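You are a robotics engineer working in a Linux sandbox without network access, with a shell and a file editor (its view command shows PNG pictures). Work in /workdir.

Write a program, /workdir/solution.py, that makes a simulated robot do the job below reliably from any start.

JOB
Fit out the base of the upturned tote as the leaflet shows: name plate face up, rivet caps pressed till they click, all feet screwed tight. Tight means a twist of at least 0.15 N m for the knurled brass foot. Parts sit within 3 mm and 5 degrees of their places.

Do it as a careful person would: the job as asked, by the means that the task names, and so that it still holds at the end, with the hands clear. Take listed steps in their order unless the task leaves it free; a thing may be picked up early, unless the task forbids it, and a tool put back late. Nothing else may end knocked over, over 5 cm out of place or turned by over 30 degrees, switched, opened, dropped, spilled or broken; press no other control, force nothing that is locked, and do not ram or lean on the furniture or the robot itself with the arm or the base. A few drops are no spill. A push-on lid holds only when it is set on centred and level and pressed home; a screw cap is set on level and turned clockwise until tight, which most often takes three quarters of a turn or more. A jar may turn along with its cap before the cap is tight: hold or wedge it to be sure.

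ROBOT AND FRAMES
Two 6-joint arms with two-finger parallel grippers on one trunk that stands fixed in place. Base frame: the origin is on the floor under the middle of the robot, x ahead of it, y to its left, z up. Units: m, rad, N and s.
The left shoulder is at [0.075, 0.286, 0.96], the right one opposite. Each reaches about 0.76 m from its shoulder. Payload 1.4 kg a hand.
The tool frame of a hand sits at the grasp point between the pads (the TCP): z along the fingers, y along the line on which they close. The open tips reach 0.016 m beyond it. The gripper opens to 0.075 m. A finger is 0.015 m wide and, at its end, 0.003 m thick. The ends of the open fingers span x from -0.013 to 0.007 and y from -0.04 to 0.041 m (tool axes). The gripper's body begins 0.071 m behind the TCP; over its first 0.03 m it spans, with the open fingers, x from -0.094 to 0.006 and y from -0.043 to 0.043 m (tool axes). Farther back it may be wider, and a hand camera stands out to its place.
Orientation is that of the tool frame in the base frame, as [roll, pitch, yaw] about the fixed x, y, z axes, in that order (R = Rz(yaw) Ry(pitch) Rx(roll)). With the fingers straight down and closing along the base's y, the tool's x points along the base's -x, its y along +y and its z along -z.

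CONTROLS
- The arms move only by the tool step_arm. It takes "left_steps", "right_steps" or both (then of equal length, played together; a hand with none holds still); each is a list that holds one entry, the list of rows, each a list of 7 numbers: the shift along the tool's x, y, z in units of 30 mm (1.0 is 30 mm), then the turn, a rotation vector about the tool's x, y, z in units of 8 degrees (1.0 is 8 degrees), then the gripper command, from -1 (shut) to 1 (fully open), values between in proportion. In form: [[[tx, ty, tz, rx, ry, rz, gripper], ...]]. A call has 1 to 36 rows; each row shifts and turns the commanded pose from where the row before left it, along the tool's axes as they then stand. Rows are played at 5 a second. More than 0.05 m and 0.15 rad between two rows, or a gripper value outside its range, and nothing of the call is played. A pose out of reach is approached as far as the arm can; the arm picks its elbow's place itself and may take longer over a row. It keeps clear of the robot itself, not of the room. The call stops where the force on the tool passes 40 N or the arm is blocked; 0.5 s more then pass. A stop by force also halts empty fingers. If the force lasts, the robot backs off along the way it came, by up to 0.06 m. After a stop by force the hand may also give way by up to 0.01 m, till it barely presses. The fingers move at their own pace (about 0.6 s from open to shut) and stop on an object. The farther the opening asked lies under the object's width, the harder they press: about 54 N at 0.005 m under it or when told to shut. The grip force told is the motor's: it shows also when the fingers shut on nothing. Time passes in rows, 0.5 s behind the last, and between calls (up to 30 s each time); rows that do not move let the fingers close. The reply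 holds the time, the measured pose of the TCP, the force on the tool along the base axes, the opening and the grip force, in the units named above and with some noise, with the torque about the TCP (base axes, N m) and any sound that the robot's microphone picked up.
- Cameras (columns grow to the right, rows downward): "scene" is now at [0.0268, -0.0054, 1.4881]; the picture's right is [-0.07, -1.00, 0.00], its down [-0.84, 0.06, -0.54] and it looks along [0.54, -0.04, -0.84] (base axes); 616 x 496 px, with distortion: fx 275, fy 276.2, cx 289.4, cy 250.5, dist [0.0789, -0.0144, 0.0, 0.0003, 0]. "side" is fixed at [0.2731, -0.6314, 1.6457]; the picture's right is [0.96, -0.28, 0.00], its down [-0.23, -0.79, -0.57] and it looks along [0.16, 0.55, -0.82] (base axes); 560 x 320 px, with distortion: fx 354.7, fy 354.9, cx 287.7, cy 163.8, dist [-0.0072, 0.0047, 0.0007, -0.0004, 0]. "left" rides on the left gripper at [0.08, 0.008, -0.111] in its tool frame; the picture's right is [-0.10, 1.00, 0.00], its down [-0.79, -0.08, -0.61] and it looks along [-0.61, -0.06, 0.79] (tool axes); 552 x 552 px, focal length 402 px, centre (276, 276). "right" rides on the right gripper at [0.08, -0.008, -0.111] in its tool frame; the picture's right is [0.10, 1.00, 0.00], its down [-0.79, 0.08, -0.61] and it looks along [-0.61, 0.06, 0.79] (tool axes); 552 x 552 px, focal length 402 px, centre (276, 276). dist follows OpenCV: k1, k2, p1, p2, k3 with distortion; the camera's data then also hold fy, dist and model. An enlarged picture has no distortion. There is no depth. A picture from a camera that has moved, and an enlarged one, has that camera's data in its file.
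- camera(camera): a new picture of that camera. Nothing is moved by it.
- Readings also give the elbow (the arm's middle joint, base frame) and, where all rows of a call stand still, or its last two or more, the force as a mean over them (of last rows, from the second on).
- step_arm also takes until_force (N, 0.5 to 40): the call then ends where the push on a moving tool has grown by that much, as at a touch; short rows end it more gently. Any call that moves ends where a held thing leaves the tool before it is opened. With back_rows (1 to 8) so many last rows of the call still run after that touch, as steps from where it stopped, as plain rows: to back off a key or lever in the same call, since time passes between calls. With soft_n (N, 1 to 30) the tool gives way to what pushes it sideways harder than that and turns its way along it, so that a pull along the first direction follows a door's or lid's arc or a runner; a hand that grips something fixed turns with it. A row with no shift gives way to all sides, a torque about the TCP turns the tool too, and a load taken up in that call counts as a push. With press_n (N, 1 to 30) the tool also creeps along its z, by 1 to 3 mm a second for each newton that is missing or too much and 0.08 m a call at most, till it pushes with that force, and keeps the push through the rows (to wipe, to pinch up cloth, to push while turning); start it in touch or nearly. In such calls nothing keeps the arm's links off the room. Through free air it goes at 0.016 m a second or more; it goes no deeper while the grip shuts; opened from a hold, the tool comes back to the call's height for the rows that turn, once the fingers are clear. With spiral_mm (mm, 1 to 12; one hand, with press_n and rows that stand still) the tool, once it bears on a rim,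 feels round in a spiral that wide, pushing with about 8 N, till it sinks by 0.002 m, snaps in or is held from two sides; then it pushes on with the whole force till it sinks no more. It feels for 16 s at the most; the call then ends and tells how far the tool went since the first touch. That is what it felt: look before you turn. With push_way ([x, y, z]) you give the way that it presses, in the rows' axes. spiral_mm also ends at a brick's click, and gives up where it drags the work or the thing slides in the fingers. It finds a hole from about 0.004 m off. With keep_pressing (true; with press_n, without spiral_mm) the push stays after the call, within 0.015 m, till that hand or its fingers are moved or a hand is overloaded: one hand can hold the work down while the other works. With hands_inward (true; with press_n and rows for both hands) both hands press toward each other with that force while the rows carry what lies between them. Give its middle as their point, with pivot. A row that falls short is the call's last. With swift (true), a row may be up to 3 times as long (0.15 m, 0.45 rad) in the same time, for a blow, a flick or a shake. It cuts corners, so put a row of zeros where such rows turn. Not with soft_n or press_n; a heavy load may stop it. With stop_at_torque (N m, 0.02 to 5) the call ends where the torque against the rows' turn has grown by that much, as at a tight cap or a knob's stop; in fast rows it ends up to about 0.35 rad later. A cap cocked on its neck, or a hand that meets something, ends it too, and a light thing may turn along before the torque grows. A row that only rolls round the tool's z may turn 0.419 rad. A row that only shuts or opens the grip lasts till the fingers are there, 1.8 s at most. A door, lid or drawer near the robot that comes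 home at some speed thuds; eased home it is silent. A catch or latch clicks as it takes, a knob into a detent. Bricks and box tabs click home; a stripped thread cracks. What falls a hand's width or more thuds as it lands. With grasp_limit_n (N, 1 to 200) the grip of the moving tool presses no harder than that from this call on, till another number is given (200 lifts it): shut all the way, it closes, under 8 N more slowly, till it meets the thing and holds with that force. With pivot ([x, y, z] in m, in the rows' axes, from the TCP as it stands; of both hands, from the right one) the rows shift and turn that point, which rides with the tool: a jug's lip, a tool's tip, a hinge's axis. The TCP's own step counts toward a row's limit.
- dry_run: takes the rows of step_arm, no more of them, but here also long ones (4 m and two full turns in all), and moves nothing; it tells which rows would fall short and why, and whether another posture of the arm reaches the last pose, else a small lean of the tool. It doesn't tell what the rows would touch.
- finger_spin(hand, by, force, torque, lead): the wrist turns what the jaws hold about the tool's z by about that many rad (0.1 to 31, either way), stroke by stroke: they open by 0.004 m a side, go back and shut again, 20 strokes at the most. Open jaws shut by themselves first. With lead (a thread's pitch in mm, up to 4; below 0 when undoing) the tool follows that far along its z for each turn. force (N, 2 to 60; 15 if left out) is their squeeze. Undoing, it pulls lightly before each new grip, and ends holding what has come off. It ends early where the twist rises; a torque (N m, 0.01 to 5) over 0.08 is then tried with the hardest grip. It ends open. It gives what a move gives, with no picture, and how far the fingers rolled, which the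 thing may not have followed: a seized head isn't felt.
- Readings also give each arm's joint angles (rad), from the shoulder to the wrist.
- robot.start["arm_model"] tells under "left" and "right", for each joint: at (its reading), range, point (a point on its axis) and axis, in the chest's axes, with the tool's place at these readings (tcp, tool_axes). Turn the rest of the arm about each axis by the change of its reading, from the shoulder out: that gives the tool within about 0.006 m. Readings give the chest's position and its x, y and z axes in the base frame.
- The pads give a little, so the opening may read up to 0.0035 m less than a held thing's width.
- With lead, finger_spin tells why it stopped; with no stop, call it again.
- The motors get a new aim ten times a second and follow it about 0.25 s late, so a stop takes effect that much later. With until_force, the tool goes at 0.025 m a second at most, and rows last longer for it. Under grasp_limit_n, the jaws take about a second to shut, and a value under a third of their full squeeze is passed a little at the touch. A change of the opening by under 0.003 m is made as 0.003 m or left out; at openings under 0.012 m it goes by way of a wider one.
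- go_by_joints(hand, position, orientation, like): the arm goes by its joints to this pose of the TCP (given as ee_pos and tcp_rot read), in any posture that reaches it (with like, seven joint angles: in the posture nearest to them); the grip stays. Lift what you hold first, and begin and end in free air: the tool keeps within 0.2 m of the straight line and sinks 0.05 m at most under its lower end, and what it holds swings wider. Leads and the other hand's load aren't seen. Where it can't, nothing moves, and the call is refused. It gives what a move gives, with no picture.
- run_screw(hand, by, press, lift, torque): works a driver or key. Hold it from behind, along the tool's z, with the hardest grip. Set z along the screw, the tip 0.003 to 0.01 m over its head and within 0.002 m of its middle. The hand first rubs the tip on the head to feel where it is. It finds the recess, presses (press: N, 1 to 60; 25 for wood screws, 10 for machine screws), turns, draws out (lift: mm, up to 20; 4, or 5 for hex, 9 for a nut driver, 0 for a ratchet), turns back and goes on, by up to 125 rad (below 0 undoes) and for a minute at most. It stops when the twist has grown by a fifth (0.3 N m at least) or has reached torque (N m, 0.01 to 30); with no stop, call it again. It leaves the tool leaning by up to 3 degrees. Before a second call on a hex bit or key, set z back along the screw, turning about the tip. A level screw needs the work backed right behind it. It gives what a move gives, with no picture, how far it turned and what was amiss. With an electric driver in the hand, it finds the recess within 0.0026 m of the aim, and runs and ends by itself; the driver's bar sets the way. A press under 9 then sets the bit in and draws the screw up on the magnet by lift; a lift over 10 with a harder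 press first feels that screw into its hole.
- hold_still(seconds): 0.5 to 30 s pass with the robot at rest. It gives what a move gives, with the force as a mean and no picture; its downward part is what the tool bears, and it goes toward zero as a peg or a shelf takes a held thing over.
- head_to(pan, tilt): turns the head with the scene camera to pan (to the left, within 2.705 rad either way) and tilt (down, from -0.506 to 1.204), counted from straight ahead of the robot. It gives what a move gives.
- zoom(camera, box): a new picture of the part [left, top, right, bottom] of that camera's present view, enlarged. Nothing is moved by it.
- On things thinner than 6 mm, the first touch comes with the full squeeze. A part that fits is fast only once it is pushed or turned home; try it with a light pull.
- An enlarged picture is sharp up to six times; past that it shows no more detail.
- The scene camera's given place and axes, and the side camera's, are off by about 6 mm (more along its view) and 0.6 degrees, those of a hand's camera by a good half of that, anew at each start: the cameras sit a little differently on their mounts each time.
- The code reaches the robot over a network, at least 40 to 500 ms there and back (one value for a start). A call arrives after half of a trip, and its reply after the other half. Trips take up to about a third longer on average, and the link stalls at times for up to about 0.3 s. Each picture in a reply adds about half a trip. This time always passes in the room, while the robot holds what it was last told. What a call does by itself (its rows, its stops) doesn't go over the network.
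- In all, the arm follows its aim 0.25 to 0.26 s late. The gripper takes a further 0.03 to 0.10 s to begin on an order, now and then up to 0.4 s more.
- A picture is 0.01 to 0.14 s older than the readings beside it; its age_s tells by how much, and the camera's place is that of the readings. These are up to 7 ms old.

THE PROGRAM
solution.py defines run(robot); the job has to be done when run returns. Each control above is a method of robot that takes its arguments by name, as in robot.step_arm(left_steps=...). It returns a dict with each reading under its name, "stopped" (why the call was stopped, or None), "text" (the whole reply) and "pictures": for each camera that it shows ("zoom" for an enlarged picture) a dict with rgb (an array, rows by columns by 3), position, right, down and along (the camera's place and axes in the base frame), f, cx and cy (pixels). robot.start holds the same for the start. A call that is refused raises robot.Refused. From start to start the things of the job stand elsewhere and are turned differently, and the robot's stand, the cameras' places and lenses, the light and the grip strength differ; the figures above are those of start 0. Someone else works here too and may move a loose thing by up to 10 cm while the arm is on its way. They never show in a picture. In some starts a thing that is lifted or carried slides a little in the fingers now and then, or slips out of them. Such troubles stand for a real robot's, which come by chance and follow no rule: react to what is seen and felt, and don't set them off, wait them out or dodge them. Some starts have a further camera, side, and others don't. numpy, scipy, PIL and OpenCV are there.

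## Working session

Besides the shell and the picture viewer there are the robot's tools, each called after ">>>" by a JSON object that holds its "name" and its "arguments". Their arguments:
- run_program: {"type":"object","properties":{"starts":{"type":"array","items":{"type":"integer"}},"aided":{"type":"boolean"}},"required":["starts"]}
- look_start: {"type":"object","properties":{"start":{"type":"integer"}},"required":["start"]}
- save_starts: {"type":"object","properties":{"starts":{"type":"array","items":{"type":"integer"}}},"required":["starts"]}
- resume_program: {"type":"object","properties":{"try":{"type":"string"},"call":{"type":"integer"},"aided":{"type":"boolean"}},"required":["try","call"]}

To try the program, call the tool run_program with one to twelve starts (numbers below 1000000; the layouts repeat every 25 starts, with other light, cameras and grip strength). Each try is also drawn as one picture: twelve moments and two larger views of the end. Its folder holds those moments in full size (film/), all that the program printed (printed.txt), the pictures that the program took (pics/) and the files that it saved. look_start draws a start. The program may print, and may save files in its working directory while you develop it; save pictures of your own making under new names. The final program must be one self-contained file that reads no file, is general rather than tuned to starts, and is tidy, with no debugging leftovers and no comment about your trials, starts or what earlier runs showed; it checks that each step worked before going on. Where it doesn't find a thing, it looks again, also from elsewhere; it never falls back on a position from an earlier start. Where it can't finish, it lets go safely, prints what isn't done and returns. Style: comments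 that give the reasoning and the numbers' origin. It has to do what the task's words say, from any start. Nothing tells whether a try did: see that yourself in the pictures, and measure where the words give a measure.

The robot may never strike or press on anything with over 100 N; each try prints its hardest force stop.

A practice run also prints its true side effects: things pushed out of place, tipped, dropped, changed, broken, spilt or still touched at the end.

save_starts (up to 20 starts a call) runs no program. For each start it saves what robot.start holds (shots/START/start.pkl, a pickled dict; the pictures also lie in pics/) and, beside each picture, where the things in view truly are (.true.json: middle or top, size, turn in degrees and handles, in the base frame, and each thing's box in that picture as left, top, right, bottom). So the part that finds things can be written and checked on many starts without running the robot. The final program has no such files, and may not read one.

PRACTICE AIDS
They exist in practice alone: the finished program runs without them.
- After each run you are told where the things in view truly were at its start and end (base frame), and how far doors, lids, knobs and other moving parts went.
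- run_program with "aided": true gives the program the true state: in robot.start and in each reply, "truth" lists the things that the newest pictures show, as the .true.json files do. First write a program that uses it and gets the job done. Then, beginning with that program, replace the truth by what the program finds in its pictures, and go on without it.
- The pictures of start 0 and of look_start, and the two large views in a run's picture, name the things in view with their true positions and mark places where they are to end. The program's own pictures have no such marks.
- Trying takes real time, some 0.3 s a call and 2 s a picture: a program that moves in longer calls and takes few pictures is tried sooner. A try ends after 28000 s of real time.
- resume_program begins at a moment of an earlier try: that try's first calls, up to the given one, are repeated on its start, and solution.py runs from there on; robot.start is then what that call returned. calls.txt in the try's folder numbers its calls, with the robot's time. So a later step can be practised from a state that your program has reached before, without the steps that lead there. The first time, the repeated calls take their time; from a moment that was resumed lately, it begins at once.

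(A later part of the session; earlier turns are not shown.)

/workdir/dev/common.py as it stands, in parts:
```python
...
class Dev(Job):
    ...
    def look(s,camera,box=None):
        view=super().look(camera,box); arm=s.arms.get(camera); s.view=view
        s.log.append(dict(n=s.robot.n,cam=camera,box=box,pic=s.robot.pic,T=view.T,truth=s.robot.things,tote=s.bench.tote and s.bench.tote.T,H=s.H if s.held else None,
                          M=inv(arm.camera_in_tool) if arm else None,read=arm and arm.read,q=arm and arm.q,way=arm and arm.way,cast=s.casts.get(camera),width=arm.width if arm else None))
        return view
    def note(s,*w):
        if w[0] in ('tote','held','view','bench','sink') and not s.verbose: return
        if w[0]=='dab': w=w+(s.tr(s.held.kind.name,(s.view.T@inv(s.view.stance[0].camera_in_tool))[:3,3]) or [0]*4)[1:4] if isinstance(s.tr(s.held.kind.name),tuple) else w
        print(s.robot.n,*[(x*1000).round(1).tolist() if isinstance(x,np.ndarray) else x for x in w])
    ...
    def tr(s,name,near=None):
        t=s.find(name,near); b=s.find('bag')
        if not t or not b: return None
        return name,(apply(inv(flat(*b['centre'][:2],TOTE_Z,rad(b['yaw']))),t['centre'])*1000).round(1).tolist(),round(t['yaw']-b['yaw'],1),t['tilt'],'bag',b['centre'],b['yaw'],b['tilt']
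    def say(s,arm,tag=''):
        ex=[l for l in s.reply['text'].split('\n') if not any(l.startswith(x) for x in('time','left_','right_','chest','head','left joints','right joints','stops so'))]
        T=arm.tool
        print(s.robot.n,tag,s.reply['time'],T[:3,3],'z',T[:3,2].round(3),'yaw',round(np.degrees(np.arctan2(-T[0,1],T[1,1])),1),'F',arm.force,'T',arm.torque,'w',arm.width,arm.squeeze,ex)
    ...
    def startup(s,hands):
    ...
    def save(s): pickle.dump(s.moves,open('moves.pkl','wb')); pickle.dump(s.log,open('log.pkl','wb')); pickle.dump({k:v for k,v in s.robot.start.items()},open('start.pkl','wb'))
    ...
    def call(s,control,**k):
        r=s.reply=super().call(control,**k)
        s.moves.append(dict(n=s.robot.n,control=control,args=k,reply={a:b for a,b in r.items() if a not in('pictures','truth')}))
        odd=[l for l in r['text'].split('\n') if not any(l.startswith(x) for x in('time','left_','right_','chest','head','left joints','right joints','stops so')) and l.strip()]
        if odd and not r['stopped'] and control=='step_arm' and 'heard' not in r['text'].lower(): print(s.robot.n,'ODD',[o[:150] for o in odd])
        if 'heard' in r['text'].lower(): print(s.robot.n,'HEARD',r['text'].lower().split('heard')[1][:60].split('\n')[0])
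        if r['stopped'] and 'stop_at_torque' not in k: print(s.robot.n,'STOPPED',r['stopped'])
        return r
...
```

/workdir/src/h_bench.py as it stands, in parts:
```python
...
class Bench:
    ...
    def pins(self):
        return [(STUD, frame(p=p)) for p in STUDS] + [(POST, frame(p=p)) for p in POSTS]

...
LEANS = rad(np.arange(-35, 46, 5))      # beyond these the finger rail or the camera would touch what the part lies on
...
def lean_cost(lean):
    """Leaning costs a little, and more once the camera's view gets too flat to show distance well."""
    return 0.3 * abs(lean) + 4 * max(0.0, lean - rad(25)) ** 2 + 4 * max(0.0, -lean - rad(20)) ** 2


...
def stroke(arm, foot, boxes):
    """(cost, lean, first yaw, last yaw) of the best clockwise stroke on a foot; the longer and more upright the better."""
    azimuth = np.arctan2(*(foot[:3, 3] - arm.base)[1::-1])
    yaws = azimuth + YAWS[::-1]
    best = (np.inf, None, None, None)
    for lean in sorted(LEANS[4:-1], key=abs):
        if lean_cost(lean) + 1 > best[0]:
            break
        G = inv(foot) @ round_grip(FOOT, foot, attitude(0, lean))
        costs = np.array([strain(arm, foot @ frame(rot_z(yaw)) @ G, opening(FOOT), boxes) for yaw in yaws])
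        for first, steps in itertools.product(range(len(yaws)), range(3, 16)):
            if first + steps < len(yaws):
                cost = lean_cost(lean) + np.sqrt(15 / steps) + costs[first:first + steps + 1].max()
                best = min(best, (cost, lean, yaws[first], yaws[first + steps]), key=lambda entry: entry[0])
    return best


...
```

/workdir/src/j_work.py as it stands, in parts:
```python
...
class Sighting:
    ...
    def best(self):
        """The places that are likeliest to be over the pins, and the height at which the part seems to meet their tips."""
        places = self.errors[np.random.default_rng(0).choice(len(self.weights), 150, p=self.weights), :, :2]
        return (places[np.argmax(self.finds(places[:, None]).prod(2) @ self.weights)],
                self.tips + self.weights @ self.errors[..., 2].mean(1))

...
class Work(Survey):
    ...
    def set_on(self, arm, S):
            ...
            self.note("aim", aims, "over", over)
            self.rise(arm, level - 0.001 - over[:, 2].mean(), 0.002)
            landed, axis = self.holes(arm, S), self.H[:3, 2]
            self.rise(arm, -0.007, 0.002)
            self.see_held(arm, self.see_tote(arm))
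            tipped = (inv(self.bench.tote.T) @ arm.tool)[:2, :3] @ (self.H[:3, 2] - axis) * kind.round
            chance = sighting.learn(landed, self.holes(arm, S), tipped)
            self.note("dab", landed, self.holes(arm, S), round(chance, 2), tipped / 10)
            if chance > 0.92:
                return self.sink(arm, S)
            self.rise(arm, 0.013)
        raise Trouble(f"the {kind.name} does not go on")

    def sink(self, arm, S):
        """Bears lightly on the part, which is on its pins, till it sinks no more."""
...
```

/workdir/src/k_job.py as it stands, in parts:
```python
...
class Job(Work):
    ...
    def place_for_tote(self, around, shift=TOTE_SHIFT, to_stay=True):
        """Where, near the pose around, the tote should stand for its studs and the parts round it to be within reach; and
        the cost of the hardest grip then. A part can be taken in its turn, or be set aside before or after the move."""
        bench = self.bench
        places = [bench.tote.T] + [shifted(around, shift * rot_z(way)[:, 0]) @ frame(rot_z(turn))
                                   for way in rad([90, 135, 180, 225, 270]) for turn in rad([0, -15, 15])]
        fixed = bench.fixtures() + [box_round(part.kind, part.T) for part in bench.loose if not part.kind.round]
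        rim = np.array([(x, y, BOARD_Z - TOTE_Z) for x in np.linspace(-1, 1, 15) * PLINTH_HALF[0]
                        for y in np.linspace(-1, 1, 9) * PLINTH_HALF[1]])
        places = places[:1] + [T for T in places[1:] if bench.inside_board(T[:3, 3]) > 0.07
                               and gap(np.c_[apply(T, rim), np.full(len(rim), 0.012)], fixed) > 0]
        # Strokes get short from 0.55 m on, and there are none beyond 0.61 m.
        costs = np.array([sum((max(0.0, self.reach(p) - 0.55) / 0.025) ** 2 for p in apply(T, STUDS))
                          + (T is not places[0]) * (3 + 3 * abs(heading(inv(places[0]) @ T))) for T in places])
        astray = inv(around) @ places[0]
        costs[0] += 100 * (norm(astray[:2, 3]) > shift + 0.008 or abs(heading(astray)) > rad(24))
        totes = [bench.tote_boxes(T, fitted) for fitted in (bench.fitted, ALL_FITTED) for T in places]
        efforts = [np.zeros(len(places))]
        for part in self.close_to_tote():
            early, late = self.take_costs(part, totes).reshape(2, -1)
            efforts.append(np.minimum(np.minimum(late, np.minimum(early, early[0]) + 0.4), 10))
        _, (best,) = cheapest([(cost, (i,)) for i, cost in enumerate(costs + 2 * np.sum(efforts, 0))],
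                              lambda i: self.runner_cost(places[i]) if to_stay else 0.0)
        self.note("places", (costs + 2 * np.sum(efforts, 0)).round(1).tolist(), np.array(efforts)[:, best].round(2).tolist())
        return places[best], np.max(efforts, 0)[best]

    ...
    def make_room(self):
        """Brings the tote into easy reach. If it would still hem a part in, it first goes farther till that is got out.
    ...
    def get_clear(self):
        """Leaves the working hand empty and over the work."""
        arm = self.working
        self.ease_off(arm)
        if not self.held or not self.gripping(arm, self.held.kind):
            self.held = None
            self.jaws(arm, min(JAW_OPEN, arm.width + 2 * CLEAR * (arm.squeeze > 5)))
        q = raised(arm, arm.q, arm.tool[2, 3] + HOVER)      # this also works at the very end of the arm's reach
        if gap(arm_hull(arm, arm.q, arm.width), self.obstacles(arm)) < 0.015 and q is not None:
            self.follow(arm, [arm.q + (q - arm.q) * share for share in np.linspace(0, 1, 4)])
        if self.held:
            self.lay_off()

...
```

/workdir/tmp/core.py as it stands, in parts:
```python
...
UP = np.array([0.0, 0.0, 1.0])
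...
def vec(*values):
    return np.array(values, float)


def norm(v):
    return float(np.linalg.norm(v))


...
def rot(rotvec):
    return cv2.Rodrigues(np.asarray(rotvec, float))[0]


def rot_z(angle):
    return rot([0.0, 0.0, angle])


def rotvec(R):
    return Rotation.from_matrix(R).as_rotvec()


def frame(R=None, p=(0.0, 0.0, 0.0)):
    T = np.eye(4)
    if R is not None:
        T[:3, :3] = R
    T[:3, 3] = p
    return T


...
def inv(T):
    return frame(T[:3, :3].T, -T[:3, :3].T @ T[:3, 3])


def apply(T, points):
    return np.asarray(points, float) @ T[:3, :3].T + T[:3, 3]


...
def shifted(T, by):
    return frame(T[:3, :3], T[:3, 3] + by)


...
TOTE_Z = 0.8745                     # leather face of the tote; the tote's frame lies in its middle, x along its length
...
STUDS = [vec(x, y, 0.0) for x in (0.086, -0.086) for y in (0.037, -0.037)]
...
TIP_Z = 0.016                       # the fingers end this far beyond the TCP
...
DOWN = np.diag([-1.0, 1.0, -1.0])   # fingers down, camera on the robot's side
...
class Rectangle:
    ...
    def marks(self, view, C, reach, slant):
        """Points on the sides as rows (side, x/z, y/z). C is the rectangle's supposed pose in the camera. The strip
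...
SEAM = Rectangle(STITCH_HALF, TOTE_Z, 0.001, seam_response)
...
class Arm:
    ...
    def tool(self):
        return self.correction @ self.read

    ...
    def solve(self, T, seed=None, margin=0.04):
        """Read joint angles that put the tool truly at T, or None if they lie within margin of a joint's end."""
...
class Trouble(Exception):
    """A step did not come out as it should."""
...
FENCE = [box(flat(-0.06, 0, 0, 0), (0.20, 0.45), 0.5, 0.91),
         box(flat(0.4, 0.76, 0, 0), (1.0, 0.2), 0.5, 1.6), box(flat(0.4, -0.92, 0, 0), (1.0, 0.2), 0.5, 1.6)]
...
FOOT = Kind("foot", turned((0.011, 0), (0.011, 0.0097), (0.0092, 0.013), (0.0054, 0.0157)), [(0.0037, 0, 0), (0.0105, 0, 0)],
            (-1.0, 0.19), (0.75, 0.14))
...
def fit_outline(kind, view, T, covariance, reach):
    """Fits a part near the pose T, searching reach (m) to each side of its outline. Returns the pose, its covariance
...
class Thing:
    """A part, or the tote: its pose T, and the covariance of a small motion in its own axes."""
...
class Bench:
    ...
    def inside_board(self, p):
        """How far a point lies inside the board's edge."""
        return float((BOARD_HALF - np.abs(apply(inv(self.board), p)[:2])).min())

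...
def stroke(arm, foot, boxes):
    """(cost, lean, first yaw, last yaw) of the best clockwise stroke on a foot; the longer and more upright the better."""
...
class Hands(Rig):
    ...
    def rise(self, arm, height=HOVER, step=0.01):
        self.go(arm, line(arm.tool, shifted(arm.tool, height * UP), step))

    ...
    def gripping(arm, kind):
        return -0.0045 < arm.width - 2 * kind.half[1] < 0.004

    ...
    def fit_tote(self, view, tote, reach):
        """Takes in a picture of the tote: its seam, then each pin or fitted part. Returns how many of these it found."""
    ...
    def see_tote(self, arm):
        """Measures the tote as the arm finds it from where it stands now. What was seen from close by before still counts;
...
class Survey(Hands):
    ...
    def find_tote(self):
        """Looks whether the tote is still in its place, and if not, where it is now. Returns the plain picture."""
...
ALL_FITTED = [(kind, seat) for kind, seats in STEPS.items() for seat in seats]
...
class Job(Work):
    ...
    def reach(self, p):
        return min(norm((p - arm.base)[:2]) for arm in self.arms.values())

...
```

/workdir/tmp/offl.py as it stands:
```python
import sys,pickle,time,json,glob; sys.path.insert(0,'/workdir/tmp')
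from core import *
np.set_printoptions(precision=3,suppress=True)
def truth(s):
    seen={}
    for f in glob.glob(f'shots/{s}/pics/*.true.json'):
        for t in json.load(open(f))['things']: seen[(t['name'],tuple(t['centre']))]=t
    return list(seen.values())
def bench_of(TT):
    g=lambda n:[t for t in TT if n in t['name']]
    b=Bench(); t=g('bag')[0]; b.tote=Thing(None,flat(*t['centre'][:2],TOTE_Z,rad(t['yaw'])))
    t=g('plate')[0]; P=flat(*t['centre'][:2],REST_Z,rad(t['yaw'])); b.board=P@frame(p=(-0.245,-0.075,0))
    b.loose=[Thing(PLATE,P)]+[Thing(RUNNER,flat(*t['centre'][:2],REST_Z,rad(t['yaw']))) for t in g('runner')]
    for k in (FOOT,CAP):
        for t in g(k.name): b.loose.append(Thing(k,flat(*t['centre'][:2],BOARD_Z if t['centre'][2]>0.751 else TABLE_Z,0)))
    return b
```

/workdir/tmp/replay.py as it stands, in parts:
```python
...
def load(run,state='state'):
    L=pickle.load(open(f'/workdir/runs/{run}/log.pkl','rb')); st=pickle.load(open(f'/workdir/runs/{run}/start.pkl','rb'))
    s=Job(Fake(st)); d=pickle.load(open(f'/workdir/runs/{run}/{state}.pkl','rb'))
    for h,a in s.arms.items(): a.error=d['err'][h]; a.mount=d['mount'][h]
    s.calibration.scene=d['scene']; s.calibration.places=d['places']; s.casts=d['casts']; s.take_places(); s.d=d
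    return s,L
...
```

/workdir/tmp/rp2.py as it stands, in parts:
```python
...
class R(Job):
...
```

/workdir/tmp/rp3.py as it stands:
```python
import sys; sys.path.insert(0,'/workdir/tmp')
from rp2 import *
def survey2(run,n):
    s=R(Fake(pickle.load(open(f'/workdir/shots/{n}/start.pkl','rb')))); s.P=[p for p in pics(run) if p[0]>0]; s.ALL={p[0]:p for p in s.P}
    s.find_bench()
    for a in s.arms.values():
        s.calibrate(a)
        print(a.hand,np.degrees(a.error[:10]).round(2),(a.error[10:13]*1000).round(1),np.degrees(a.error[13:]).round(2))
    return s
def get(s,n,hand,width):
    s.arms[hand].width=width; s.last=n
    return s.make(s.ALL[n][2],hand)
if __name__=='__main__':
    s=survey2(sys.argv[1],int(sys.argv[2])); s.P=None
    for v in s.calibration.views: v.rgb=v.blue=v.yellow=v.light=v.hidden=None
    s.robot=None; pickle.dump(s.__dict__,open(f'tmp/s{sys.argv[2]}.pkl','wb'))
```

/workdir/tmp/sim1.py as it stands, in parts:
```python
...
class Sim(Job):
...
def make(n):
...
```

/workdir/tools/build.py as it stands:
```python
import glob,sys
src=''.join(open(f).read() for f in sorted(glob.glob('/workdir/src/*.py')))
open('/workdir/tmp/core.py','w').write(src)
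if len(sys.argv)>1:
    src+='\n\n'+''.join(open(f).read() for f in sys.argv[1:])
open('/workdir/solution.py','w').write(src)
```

View /workdir/tmp/o.png

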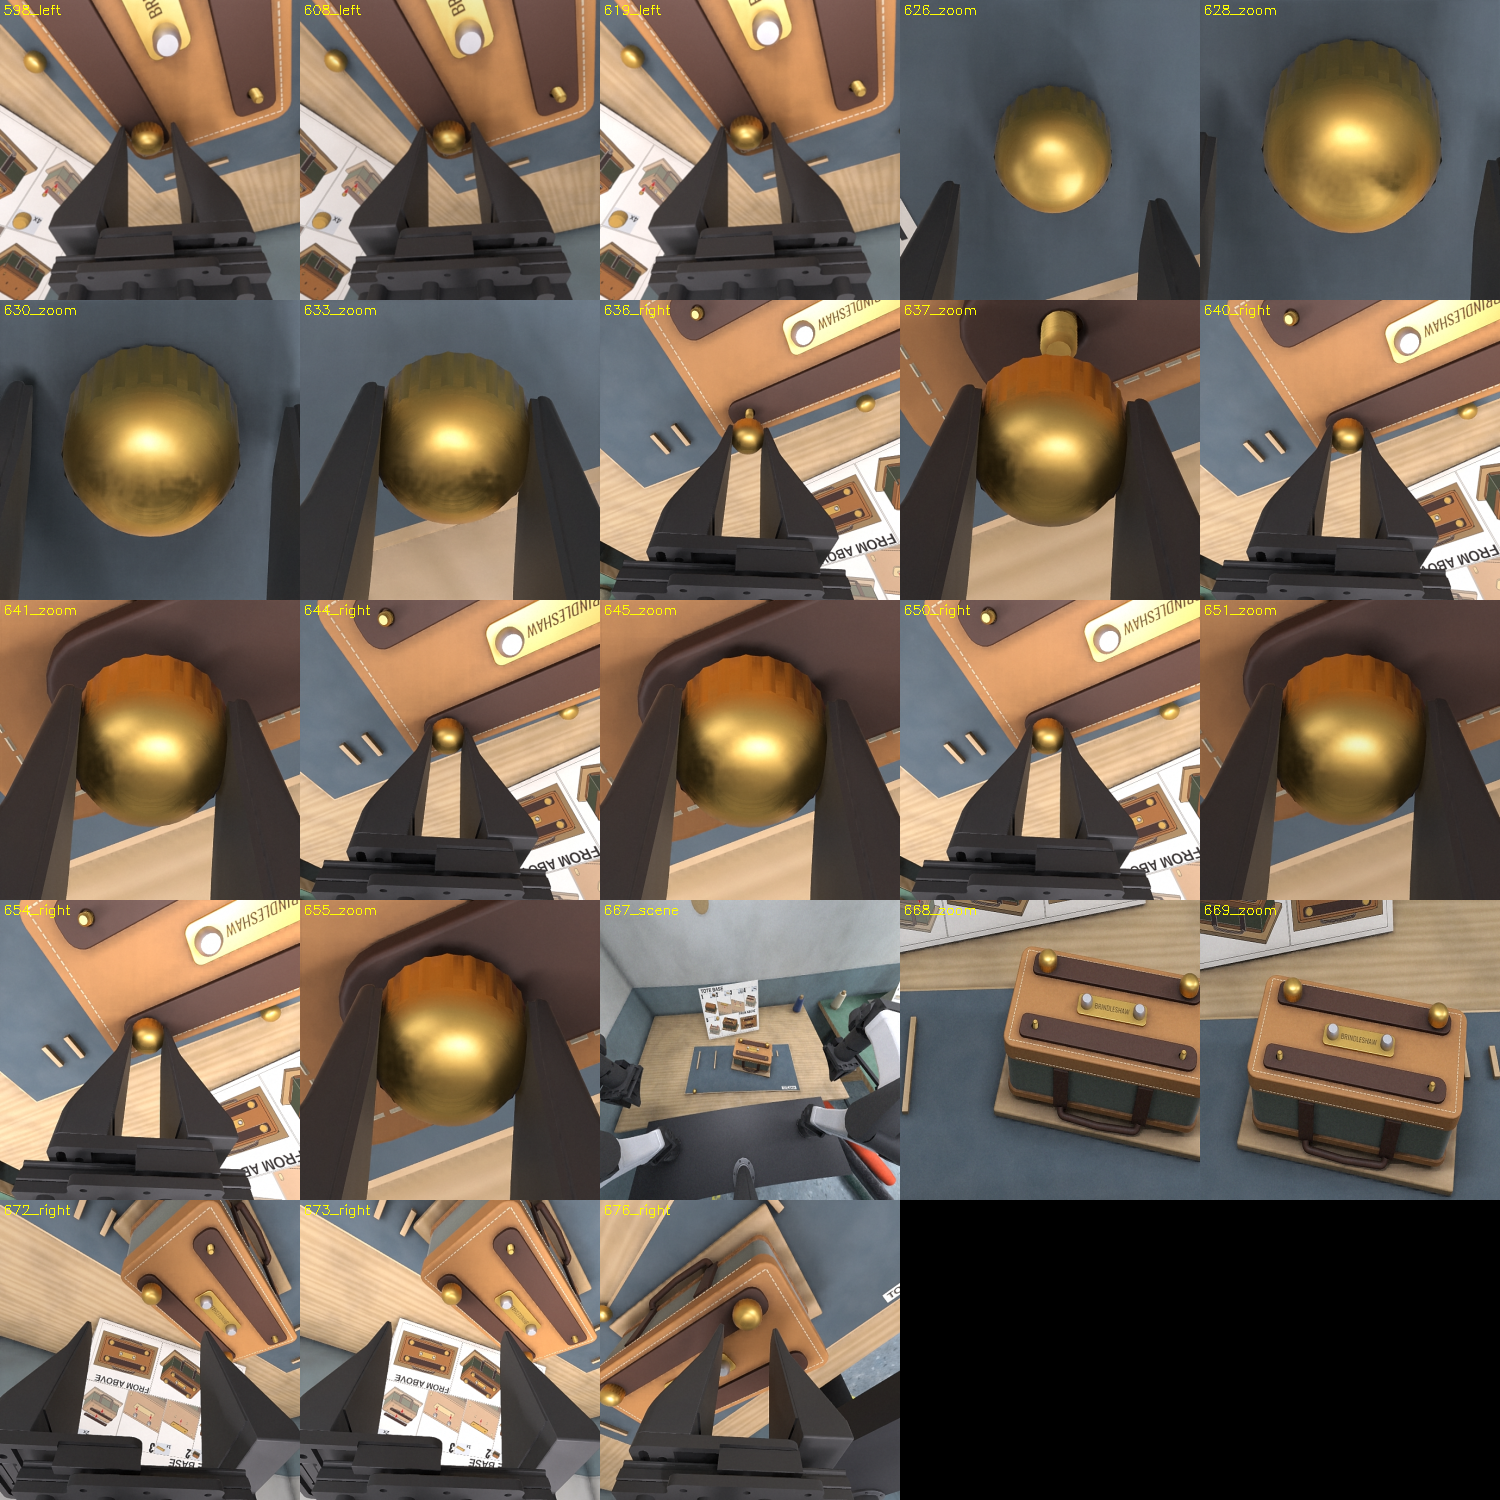

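```bash
cd /workdir && (timeout 550 python3 tmp/rp3.py 061_start104006 104006 > tmp/rp3.out 2>&1 &) ; grep -n "def marks" -A42 src/c_view.py; cat src/e_rig.py; cat dev/common.py dev/t16.py
```

```text
83:    def marks(self, view, C, reach, slant):
84-        """Points on the sides as rows (side, x/z, y/z). C is the rectangle's supposed pose in the camera. The strip
85-        round each side is laid flat and searched for the best straight line within reach (m) and slant (rad)."""
86-        marks = []
87-        step = self.pitch * (0.2 if reach < 0.006 else 0.5)
88-        for side, (middle, along, out, half) in enumerate(self.sides):
89-            t = np.arange(-half + 0.004, half - 0.004, self.pitch)
90-            width = reach + half * slant + 6 * self.pitch
91-            d = np.arange(-width, width, step)
92-            X = apply(C, middle + t[:, None, None] * along + d[None, :, None] * out)
93-            uv = np.where(X[..., 2:] > 0.03, view.pixels(X), -9)
94-            shown = view.sample(1 - view.hidden.astype(np.float32), uv) > 0.99
95-            maps = [cv2.blur(np.nan_to_num(view.sample(image, uv)), (1, 5)) for image in (view.blue, view.yellow, view.light)]
96-            margin = round(4 * self.pitch / step)
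97-            shown = cv2.erode(shown.astype(np.uint8), np.ones((5, 2 * margin + 1)), borderValue=0) > 0
98-            response = np.where(shown, self.response(*maps, lambda image, by: np.roll(image, -round(by / step), 1)), 0)
99-            best = (1.2, None, None)    # about ten rows of a clear line
100-            for s in np.arange(-slant, slant + 1e-9, step / half):
101-                shear = np.float32([[1, s * self.pitch / step, s * t[0] / step], [0, 1, 0]])
102-                score = cv2.warpAffine(np.minimum(response, 0.25).astype(np.float32), shear, response.shape[::-1],
103-                                       flags=cv2.INTER_LINEAR | cv2.WARP_INVERSE_MAP).sum(0) * (np.abs(d) <= reach)
104-                if score.max() > best[0]:
105-                    best = (score.max(), s, d[score.argmax()])
106-            if best[1] is None:
107-                continue
108-            near = np.abs(d[None] - best[2] - best[1] * t[:, None]) < 2 * self.pitch
109-            weight = response ** 2 * near * (shown | ~near).all(1, keepdims=True)
110-            for i in range(0, len(t), 6):
111-                w = weight[i:i + 6]
112-                if (w.max(1) > 0.04 ** 2).sum() >= 4:
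113-                    X = apply(C, middle + (along * (w.sum(1) @ t[i:i + 6]) + out * (w.sum(0) @ d)) / w.sum())
114-                    marks.append((side, X[0] / X[2], X[1] / X[2]))
115-        return np.array(marks).reshape(-1, 3)
116-
117-    def errors(self, marks, C, f):
118-        """Pixel distances of the marks from the sides, if the rectangle lies at C."""
119-        lines = np.array([np.cross(apply(C, middle), C[:3, :3] @ along) for middle, along, _, _ in self.sides])
120-        lines = (lines / np.linalg.norm(lines[:, :2], axis=1)[:, None])[marks[:, 0].astype(int)]
121-        return ((lines[:, :2] * marks[:, 1:]).sum(1) + lines[:, 2]) * f
122-
123-    def information(self, marks, C, f):
124-        """The information matrix of the pose C, for a small motion in the camera's axes. A mark is good to 0.2 px, but
125-        a whole view to no better than 0.3 mm and 0.1 degrees, which is what the calibration leaves unexplained."""


# ---------------------------------------------------------------------------------------------------------------
# The robot's controls
# ---------------------------------------------------------------------------------------------------------------
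class Rig:
    """Thin layer over the robot: keeps the arms' readings, turns poses into rows, and gives calibrated views."""

    def __init__(self, robot):
        self.robot = robot
        pictures = {hand: robot.start["pictures"].get(hand) or robot.camera(camera=hand)["pictures"][hand] for hand in HANDS}
        self.arms = {hand: Arm(robot.start, hand, View(pictures[hand])) for hand in HANDS}
        self.calibration = Calibration(self.arms)
        self.casts = {}                 # each camera's colour cast, once it has seen the mat
        self.snapped = False            # set by the sound of a cap going home

    def call(self, control, **arguments):
        reply = getattr(self.robot, control)(**arguments)
        sounds = "".join(reply["text"].lower().split("heard")[1:])
        self.snapped = self.snapped or "snap" in sounds or "click" in sounds
        for arm in self.arms.values():
            if arm.hand + "_ee_pos" in reply:
                arm.take_readings(reply)
        return reply

    def play(self, arm, path, jaws=None, **options):
        """Steps the commanded pose as the path steps from its first pose. Returns why it stopped, or None."""
        rows = []
        for i in range(1, len(path)):
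            step = unnudge(inv(path[i - 1]) @ path[i])
            arm.jaw = arm.jaw if jaws is None else jaws[i - 1]
            rows.append([*map(float, step[:3] / 0.03), *map(float, step[3:] / rad(8)), 2 * float(arm.jaw) / JAW_OPEN - 1])
        for i in range(0, len(rows), 36):
            stopped = self.call("step_arm", **{arm.hand + "_steps": [rows[i:i + 36]]}, **options)["stopped"]
            if stopped:                 # this sets the command back to where the arm is
                arm.command, arm.lead = None, np.zeros(6)
                return stopped
        return None

    def follow(self, arm, path, step=0.048, turn=0.145, **options):
        """Plays a path of joint angles. Each joint's command leads by its friction, the way that it has last turned."""
        poses = []
        for before, q in zip(path[:1] + path, path):
            arm.lead = np.clip(arm.lead + 8 * (q - before), -arm.FRICTION, arm.FRICTION)
            P = arm.chain(q + arm.lead)[0]
            poses += line(poses[-1], P, step, turn)[1:] if poses else [P]
        return self.play(arm, poses, **options)

    def look(self, camera, box=None):
        if box is None:
            view = View(self.robot.camera(camera=camera)["pictures"][camera])
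        else:
            view = View(self.robot.zoom(camera=camera, box=[int(b) for b in box])["pictures"]["zoom"])
        view.balance(self.casts.get(camera, (0, 0)))
        view.stance = None
        if camera in self.arms:
            arm = self.arms[camera]
            view.told = arm.read @ arm.mount    # the place given with the picture strays from the readings by some mm
            view.stance = stance_at(arm, arm.q, arm.way)
            view.hidden = finger_mask(view, inv(arm.camera_in_tool), arm.width)
        view.T = self.calibration.camera(view)
        return view


def line(A, B, step=0.03, turn=0.12):
    """Poses from A to B, both included, with the TCP on a straight line."""
    shift, spin = B[:3, 3] - A[:3, 3], rotvec(A[:3, :3].T @ B[:3, :3])
    n = max(1, int(np.ceil(max(norm(shift) / step, norm(spin) / turn) - 1e-9)))
    return [frame(A[:3, :3] @ rot(spin * i / n), A[:3, 3] + shift * i / n) for i in range(n + 1)]
import pickle, time
np.set_printoptions(precision=4,suppress=True,linewidth=200)
class Spy:
    """keeps the truth and the pictures"""
    def __init__(s,robot): s.r=robot; s.start=robot.start; s.Refused=robot.Refused; s.things=list(robot.start.get('truth') or []); s.n=0; s.pic=None
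    def __getattr__(s,name):
        def f(**k):
            r=getattr(s.r,name)(**k); s.n+=1
            if r.get('truth'): s.things=r['truth']
            if r.get('pictures'): s.pic=list(r['pictures'].values())[0]
            return r
        return f
def draw(kind,view,T,img=None,col=(0,255,0),k=1):
    img=cv2.resize(view.rgb[...,::-1],None,fx=k,fy=k,interpolation=cv2.INTER_CUBIC) if img is None else img
    C=inv(view.T)@T
    for u,v in np.clip((view.pixels(apply(C,outline(kind,view,C)[0]))+0.5)*k-0.5,-1e4,1e4): cv2.circle(img,(int(u*16),int(v*16)),10,col,-1,cv2.LINE_AA,4)
    return img
class Dev(Job):
    verbose=False
    def __init__(s,robot):
        super().__init__(Spy(robot)); s.log=[]; s.moves=[]; s.off=s.all=None
    def look(s,camera,box=None):
        view=super().look(camera,box); arm=s.arms.get(camera); s.view=view
        s.log.append(dict(n=s.robot.n,cam=camera,box=box,pic=s.robot.pic,T=view.T,truth=s.robot.things,tote=s.bench.tote and s.bench.tote.T,H=s.H if s.held else None,
                          M=inv(arm.camera_in_tool) if arm else None,read=arm and arm.read,q=arm and arm.q,way=arm and arm.way,cast=s.casts.get(camera),width=arm.width if arm else None))
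        return view
    def note(s,*w):
        if w[0] in ('tote','held','view','bench','sink') and not s.verbose: return
        if w[0]=='dab': w=w+(s.tr(s.held.kind.name,(s.view.T@inv(s.view.stance[0].camera_in_tool))[:3,3]) or [0]*4)[1:4] if isinstance(s.tr(s.held.kind.name),tuple) else w
        print(s.robot.n,*[(x*1000).round(1).tolist() if isinstance(x,np.ndarray) else x for x in w])
    def find(s,name,near=None,things=None):
        L=[t for t in (things or s.robot.things) if name in t['name']]
        if near is not None: L.sort(key=lambda t:norm(np.array(t['centre'])[:2]-near[:2]))
        return L[0] if L else None
    def tr(s,name,near=None):
        t=s.find(name,near); b=s.find('bag')
        if not t or not b: return None
        return name,(apply(inv(flat(*b['centre'][:2],TOTE_Z,rad(b['yaw']))),t['centre'])*1000).round(1).tolist(),round(t['yaw']-b['yaw'],1),t['tilt'],'bag',b['centre'],b['yaw'],b['tilt']
    def say(s,arm,tag=''):
        ex=[l for l in s.reply['text'].split('\n') if not any(l.startswith(x) for x in('time','left_','right_','chest','head','left joints','right joints','stops so'))]
        T=arm.tool
        print(s.robot.n,tag,s.reply['time'],T[:3,3],'z',T[:3,2].round(3),'yaw',round(np.degrees(np.arctan2(-T[0,1],T[1,1])),1),'F',arm.force,'T',arm.torque,'w',arm.width,arm.squeeze,ex)
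    def shot(s,tag):
        v=s.view; img=None
        for k,at in s.bench.landmarks()+s.bench.fitted: img=draw(k,v,s.bench.tote.T@at,img,(255,0,0),k=2)
        if s.held: img=draw(s.held.kind,v,v.T@inv(v.stance[0].camera_in_tool)@s.H,img,k=2)
        cv2.imwrite(f'{s.robot.n:04d}_{tag}.jpg',img)
    def from_truth(s,things):
        b=s.bench; g=lambda n:[t for t in things if n in t['name']]
        t=g('plate')[0]; P=s.off@flat(*t['centre'][:2],REST_Z,rad(t['yaw']))
        b.loose=[Thing(PLATE,P,.004,.001,.005,.02)]+[Thing(RUNNER,s.off@flat(*t['centre'][:2],REST_Z,rad(t['yaw'])),.004,.001,.005,.02) for t in g('runner')]
        for k in (FOOT,CAP):
            for t in g(k.name):
                T=flat(*t['centre'][:2],BOARD_Z if t['centre'][2]>0.751 else TABLE_Z,0)
                if t['tilt']>170: T=T@frame(rot([np.pi,0,0]),(0,0,k.height))
                elif t['tilt']>10:
                    d=np.sign(t['centre'][0]-b.board[0,3]); T=frame(rot([0,d*rad(t['tilt']),0]),t['centre'])@frame(p=(0,0,-k.height/2))
                b.loose.append(Thing(k,s.off@T,.004,.001,0.005 if t['tilt'] in (0,180) else 0.1,0))
    def startup(s,hands):
        s.all={(t['name'],tuple(t['centre'])):t for t in s.robot.things}
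        s.find_bench()
        for h in hands:
            a=s.arms[h]; s.calibrate(a)
        for l in s.log: s.all.update({(t['name'],tuple(t['centre'])):t for t in l['truth']})
        s.all=list(s.all.values())
        if s.all:
            t=s.find('bag',None,s.all); T=s.bench.tote.T; T0=flat(*t['centre'][:2],TOTE_Z,heading(T)+wrap(rad(t['yaw'])-heading(T),np.pi))
            s.off=T@inv(T0); s.from_truth(s.all); print(s.robot.n,'off',T[:3,3]-T0[:3,3],heading(s.off))
        s.keep(); pickle.dump(s.calibration,open('cal.pkl','wb')) if 0 else 0
    def keep(s,name='state'):
        d=dict(err={h:a.error for h,a in s.arms.items()},mount={h:a.mount for h,a in s.arms.items()},jaw={h:a.jaw for h,a in s.arms.items()},scene=s.calibration.scene,places=s.calibration.places,off=s.off,all=s.all,
               board=s.bench.board,tote=(s.bench.tote.T,s.bench.tote.covariance),casts=s.casts,loose=[(p.kind.name,p.T,p.covariance) for p in s.bench.loose],fitted=[(k.name,T) for k,T in s.bench.fitted],
               held=s.held and (s.held.kind.name,s.held.T,s.held.covariance),H=s.H)
        pickle.dump(d,open(name+'.pkl','wb')); print('kept',name,'at call',s.robot.n)
    def save(s): pickle.dump(s.moves,open('moves.pkl','wb')); pickle.dump(s.log,open('log.pkl','wb')); pickle.dump({k:v for k,v in s.robot.start.items()},open('start.pkl','wb'))
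    def restore(s,path):
        d=pickle.load(open(f'/workdir/runs/{path}.pkl','rb')); c=s.calibration; b=s.bench; K={k.name:k for k in (FOOT,CAP,PLATE,RUNNER)}
        def thing(n,T,cov): t=Thing(K.get(n),T); t.covariance=cov; return t
        for h,a in s.arms.items(): a.error=d['err'][h]; a.mount=d['mount'][h]; a.jaw=d['jaw'][h]
        c.scene=d['scene']; c.places=d['places']; s.off=d['off']; s.all=d['all']
        b.board=d['board']; b.tote=thing(None,*d['tote']); s.casts=d['casts']; b.loose=[thing(*p) for p in d['loose']]; b.fitted=[(K[n],T) for n,T in d['fitted']]
        s.held=d['held'] and thing(*d['held']); s.H=d['H']
    def finish(s,kind,seat):
        s.shot('set_'+kind.name); super().finish(kind,seat); s.shot('done_'+kind.name)
        print(s.robot.n,'DONE',s.tr(kind.name,(inv(s.off)@s.bench.tote.T@seat)[:3,3]) if s.off is not None else kind.name,'t',s.reply['time'],'cpu',round(time.process_time()))
    def call(s,control,**k):
        r=s.reply=super().call(control,**k)
        s.moves.append(dict(n=s.robot.n,control=control,args=k,reply={a:b for a,b in r.items() if a not in('pictures','truth')}))
        odd=[l for l in r['text'].split('\n') if not any(l.startswith(x) for x in('time','left_','right_','chest','head','left joints','right joints','stops so')) and l.strip()]
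        if odd and not r['stopped'] and control=='step_arm' and 'heard' not in r['text'].lower(): print(s.robot.n,'ODD',[o[:150] for o in odd])
        if 'heard' in r['text'].lower(): print(s.robot.n,'HEARD',r['text'].lower().split('heard')[1][:60].split('\n')[0])
        if r['stopped'] and 'stop_at_torque' not in k: print(s.robot.n,'STOPPED',r['stopped'])
        return r
    def steps(s):
        for kind,seats in STEPS.items():
            for i,seat in enumerate(s.hardest_first(seats)):
                if any(k is kind and norm((at-seat)[:2,3])<0.005 for k,at in s.bench.fitted): continue
                if not s.fit(kind,seat): print('GAVE UP'); return
                s.keep(f'{kind.name}{i}')
        for a in s.arms.values(): s.park(a)
import os
START=int(os.getcwd().split('start')[-1].split('_')[0]) if 'start' in os.getcwd() else -1
def run(robot):
    s=Dev(robot)
    try:
        s.startup(['left','right']); b=s.bench
        b.loose=[]; s.search(); s.keep('found'); s.steps()
    finally: s.save()
```

```bash
cd /workdir && cat > tmp/st1.py <<'E'
import sys; sys.path.insert(0,'tmp')
from sim1 import *
s=make(816138); a=s.arms['left']
for r in (0.55,0.57,0.58,0.59,0.595,0.6,0.605,0.61):
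    p=a.base+r*rot_z(-0.45)[:,0]; p[2]=TOTE_Z+0.0085
    c=stroke(a,frame(p=p),FENCE)
    print(r,'none' if np.isinf(c[0]) else (round(c[0],2),round(np.degrees(c[1])),round(np.degrees(c[2]-c[3]))))
for n in list(range(25))+[44,816138]:
    try: s=make(n)
    except Exception as e: print(n,'--',e); continue
    b=s.bench; print(n,'reach',np.sort([s.reach(p) for p in apply(b.tote.T,STUDS)])[::-1][:2],'inside',round(b.inside_board(b.tote.T[:3,3]),3))
E
python3 tmp/st1.py; cat tmp/rp3.out | tail -3
```

```text
0.55 (np.float64(1.82), 35, 80)
0.57 (np.float64(2.03), 40, 80)
0.58 (np.float64(2.16), 40, 60)
0.59 (np.float64(2.34), 40, 60)
0.595 (np.float64(2.45), 40, 60)
0.6 (np.float64(2.57), 40, 60)
0.605 (np.float64(2.73), 40, 60)
0.61 (np.float64(2.91), 40, 40)
0 reach [0.634 0.618] inside 0.082
1 reach [0.541 0.48 ] inside 0.128
2 reach [0.551 0.493] inside 0.13
3 reach [0.527 0.51 ] inside 0.13
4 reach [0.507 0.447] inside 0.132
5 reach [0.459 0.437] inside 0.132
6 reach [0.496 0.433] inside 0.131
7 reach [0.529 0.507] inside 0.092
8 reach [0.607 0.556] inside 0.076
9 reach [0.506 0.448] inside 0.132
10 reach [0.468 0.412] inside 0.13
11 reach [0.542 0.48 ] inside 0.123
12 reach [0.622 0.603] inside 0.092
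13 reach [0.617 0.549] inside 0.011
14 reach [0.524 0.467] inside 0.142
15 reach [0.495 0.439] inside 0.13
16 reach [0.538 0.51 ] inside 0.129
17 reach [0.525 0.524] inside 0.073
18 reach [0.576 0.541] inside 0.054
19 reach [0.592 0.54 ] inside 0.032
20 reach [0.555 0.501] inside 0.132
21 reach [0.548 0.484] inside 0.094
22 reach [0.515 0.451] inside 0.109
23 reach [0.588 0.562] inside 0.054
24 reach [0.362 0.315] inside 0.081
44 reach [0.592 0.54 ] inside 0.032
816138 reach [0.618 0.549] inside 0.011
72 view [(0, 3), (1, 3)] False 2.9
76 view [(0, 2), (1, 2)] True 2.9
right [ 1.47  0.21 -0.86  0.52  1.5  -2.    0.04  0.08  0.7  -0.06] [-0.2 -2.7  1.6] [-0.01  0.3   0.09]
```

```bash
cd /workdir && cp -r src src_bak10 && cp tmp/core.py tmp/core_old.py && cat > tmp/rp6.py <<'E'
import sys; sys.path.insert(0,'/workdir/tmp')
from rp3 import *
s=R.__new__(R); s.__dict__=pickle.load(open('tmp/s104006.pkl','rb')); b=s.bench; a=s.arms['right']
s.P=[s.ALL[196],s.ALL[197]]; s.find_tote(); print(b.tote.T[:3,3])
b.fitted=[(k,t) for k,t in ALL_FITTED if k is not FOOT]
stud=min(STUDS,key=lambda p:norm(apply(b.tote.T,p)[:2]-(0.44,-0.14)))
H=None; prev=None; s.last_eye=None
for n in (636,640,644,650,654):
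    z=get(s,n+1,'right',0.0205); v=get(s,n,'right',0.0205); z.T=v.T; tool=v.T@inv(a.camera_in_tool)
    if H is None:
        part=Thing(FOOT,frame(DOWN,(0,0,TIP_Z+0.002)),0.003,0.003,0.3,0.3)
        H=inv(tool)@max((fit_outline(FOOT,z,tool@frame(rot([0,l,0])@DOWN,(0,0,TIP_Z+0.002)),part.covariance,0.005) for l in (-.3,0,.3)),key=lambda f:f[2])[0]
    s.held=Thing(FOOT,H); s.H=H
    if prev is not None:
        print('   marks stayed/came',[[len(SEAM.marks(v,inv(C)@b.tote.T,r,0.01)) for C in (v.T,prev)] for r in (0.001,0.002,0.003)],'moved',((v.T-prev)[:3,3]*1000).round(1),np.degrees(rotvec(v.T[:3,:3]@prev[:3,:3].T)).round(2))
    free=Thing(None,b.tote.T,0.004,0.008,0.01,0.01); k=s.fit_tote(v,free,0.004)
    s.P=[s.ALL[n]]; s.see_tote(a); prev=v.T
    print(n,'tool z',round(tool[2,3],4),'held over stud',((apply(inv(b.tote.T)@tool,H[:3,3])-stud)*1000).round(1),'free fit',k,((apply(inv(free.T)@tool,H[:3,3])-stud)*1000).round(1))
E
python3 tmp/rp6.py
```

```text
Traceback (most recent call last):
  File "/workdir/tmp/rp6.py", line 4, in <module>
    s.P=[s.ALL[196],s.ALL[197]]; s.find_tote(); print(b.tote.T[:3,3])
                                 ~~~~~~~~~~~^^
  File "/workdir/tmp/core.py", line 1644, in find_tote
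    T = self.tote_anywhere(whole) if T is None else T
        ~~~~~~~~~~~~~~~~~~^^^^^^^
  File "/workdir/tmp/core.py", line 1614, in tote_anywhere
    return self.tote_near(whole, shifted(patch, 0.011 * UP))
           ~~~~~~~~~~~~~~^^^^^^^^^^^^^^^^^^^^^^^^^^^^^^^^^^^
  File "/workdir/tmp/core.py", line 1600, in tote_near
    view = self.enlarge(whole, corners_of(T, TOTE_HALF + 0.04))
  File "/workdir/tmp/core.py", line 1575, in enlarge
    return self.look("scene", [*np.clip(uv.min(0), 0, size - 20), *np.clip(uv.max(0), 20, size)])
           ~~~~~~~~~^^^^^^^^^^^^^^^^^^^^^^^^^^^^^^^^^^^^^^^^^^^^^^^^^^^^^^^^^^^^^^^^^^^^^^^^^^^^^
  File "/workdir/tmp/rp2.py", line 27, in look
    n,cam,d=s.P.pop(0); s.last=n
            ~~~~~~~^^^
IndexError: pop from empty list
```

```bash
cd /workdir && sed -i 's/s.P=\[s.ALL\[196\],s.ALL\[197\]\]/s.P=[s.ALL[i] for i in (167,168,169) if i in s.ALL]; s.find_tote(); s.P=[s.ALL[i] for i in (196,197,198) if i in s.ALL]/' tmp/rp6.py && python3 tmp/rp6.py 2>&1 | tail -12
```

```text
[ 0.39  -0.034  0.875]
636 first right [3.0, 2.0, 3.0] [[-2.0, -0.6, -2.3], [-2.6, 1.2, 4.1], [-1.9, -0.5, -2.9]]
636 tool z 0.9254 held over stud [-0.5 -1.3 36.6] free fit 3 [-0.2 -1.3 37.1]
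   marks stayed/came [[14, 0], [14, 0], [14, 0]] moved [  0.5  -3.1 -16.1] [ 1.   -0.15  0.16]
640 tool z 0.9088 held over stud [-1.  -2.1 19.7] free fit 3 [-1.  -1.5 20. ]
   marks stayed/came [[13, 0], [13, 0], [13, 13]] moved [-0.2 -1.  -9. ] [ 0.32 -0.79 -0.23]
644 tool z 0.9005 held over stud [-0.6 -0.2 11.6] free fit 3 [-1.  -0.4 11.9]
   marks stayed/came [[13, 0], [13, 13], [13, 13]] moved [3.2 0.9 7.6] [-0.45  1.47 -0.33]
650 tool z 0.9066 held over stud [-0.5 -0.  17.6] free fit 3 [-0.9 -0.2 17.6]
   marks stayed/came [[13, 0], [13, 0], [13, 14]] moved [-0.1  0.3 -5.4] [ 0.4  -0.14 -0.  ]
654 tool z 0.9011 held over stud [-0.6 -0.2 12.1] free fit 3 [-1.  -0.4 12.1]
```

```bash
cd /workdir && python3 - <<'E'
def sub(p,a,b):
    s=open(p).read(); assert s.count(a)==1,(p,a); open(p,'w').write(s.replace(a,b))
sub('src/j_work.py','''            if chance > 0.92:
                return self.sink(arm, S)
            self.rise(arm, 0.013)
        raise Trouble(f"the {kind.name} does not go on")
''','''            if chance > 0.92 or not self.lift_off(arm):
                return self.sink(arm, S)
        raise Trouble(f"the {kind.name} does not go on")

    def lift_off(self, arm):
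        """Lifts the held part off the pins and returns whether it came. A thread may catch at a touch, and pulling on would
        drag the tote along; so then the pull is taken off again. The first 10 mm may only undo the push of a dab."""
        down = arm.tool[2, 3]
        for least in (0.0045, 0.009):
            self.rise(arm, 0.013)
            self.note("lift", vec(arm.tool[2, 3] - down))
            if arm.tool[2, 3] > down + least:
                return True
        self.rise(arm, -0.022)
        return False
''')
sub('src/k_job.py','''        if not self.held or not self.gripping(arm, self.held.kind):
            self.held = None
''','''        at_pin = self.held and any(norm((arm.tool @ self.H - self.bench.tote.T @ at)[:3, 3]) < 0.02 for _, at in self.bench.pins())
        if not self.held or not self.gripping(arm, self.held.kind) or at_pin and not self.lift_off(arm):
            self.held = None
''')
sub('src/k_job.py','''        places = places[:1] + [T for T in places[1:] if bench.inside_board(T[:3, 3]) > 0.07
''','''        least = min(0.07, bench.inside_board(around[:3, 3]) + 0.01)     # if it overhangs the board, then less than it did
        places = places[:1] + [T for T in places[1:] if bench.inside_board(T[:3, 3]) > least
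''')
sub('src/k_job.py','''        # Strokes get short from 0.55 m on, and there are none beyond 0.61 m.
        costs = np.array([sum((max(0.0, self.reach(p) - 0.55) / 0.025) ** 2''','''        # Strokes get short from 0.55 m on, and end between 0.59 and 0.61 m, depending on the arm's error.
        costs = np.array([sum((max(0.0, self.reach(p) - 0.55) / 0.02) ** 2''')
sub('src/h_bench.py','''    for lean in sorted(LEANS[4:-1], key=abs):
        if lean_cost(lean) + 1 > best[0]:
''','''    for lean in sorted(LEANS[4:], key=abs):
        if lean_cost(lean) + 1 > best[0] or lean == LEANS[-1] and np.isfinite(best[0]):     # the flattest is a last resort
''')
E
cat > dev/t22.py <<'E'
def run(robot):
    s=Dev(robot)
    try:
        if robot.start['time']>100:
            a=s.arms['right']; a.jaw=0.0; s.working=a
            d=pickle.load(open('/workdir/tmp/e104006.pkl','rb'))
            for h in s.arms: s.arms[h].error=d[h]
            a.lead=-a.FRICTION*np.sign(a.solve(shifted(a.tool,0.01*UP),a.q)-a.solve(a.tool,a.q))
            s.call('hold_still',seconds=0.5); s.say(a,'begin'); s.look('right')
            print('came',s.lift_off(a)); s.say(a,'after'); s.look('right'); print(s.tr('foot',a.tool[:3,3]))
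            for i in range(6):
                s.rise(a,0.008); s.say(a,'up'); s.look('right'); print(s.tr('foot',a.tool[:3,3]))
            return
        s.startup(['left','right']); b=s.bench
        s.make_room(); s.look('scene'); print(s.tr('bag')); print([round(s.reach(p),3) for p in apply(b.tote.T,STUDS)])
    finally: s.save()
E
python3 - <<'E'
import sys; sys.path.insert(0,'/workdir/tmp')
from rp3 import *
d=pickle.load(open('tmp/s104006.pkl','rb')); pickle.dump({h:a.error for h,a in d['arms'].items()},open('tmp/e104006.pkl','wb'))
E
python3 tools/build.py dev/common.py dev/t22.py
cat > tmp/room.py <<'E'
import sys; sys.path.insert(0,'tmp')
from sim1 import *
Sim.note=lambda s,*w: print('  ',*w) if w[0] in('room',) else 0
for n in map(int,sys.argv[1:]):
    s=make(n); t0=time.time(); print('layout',n); s.make_room(); b=s.bench
    print('   reach',np.sort([s.reach(p) for p in apply(b.tote.T,STUDS)])[::-1][:2],'inside',round(b.inside_board(b.tote.T[:3,3]),3),'t',round(time.time()-t0),flush=True)
E
(python3 tmp/room.py 13 19 0 8 12 > tmp/room1.out 2>&1 &); (python3 tmp/room.py 23 18 2 20 17 > tmp/room2.out 2>&1 &); sleep 240; cat tmp/room1.out tmp/room2.out
```

```text
layout 13
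   room [-0.037  0.   ] 15
   reach [0.56  0.538] inside 0.048 t 54
layout 19
   room [-0.037  0.   ] 15
   reach [0.536 0.528] inside 0.069 t 44
layout 0
   room [-0.037  0.   ] -15
   put at [ 0.401 -0.383]
   reach [0.601 0.567] inside 0.119 t 86
layout 8
   room [-0.037  0.   ] -15
   reach [0.559 0.496] inside 0.113 t 12
layout 12
   room [-0.037  0.   ] -15
   reach [0.589 0.552] inside 0.129 t 30
layout 23
   room [-0.037  0.   ] 0
   reach [0.554 0.529] inside 0.091 t 4
layout 18
   room [-0.026 -0.026] 15
   put at [ 0.353 -0.331]
   reach [0.541 0.523] inside 0.08 t 66
layout 2
   room [-0.037  0.   ] 0
   put at [ 0.445 -0.29 ]
   reach [0.52  0.459] inside 0.133 t 77
layout 20
   room [0. 0.] 0
   put at [ 0.364 -0.04 ]
   reach [0.555 0.501] inside 0.132 t 65
layout 17
   room [0. 0.] 0
   reach [0.525 0.524] inside 0.073 t 12
```

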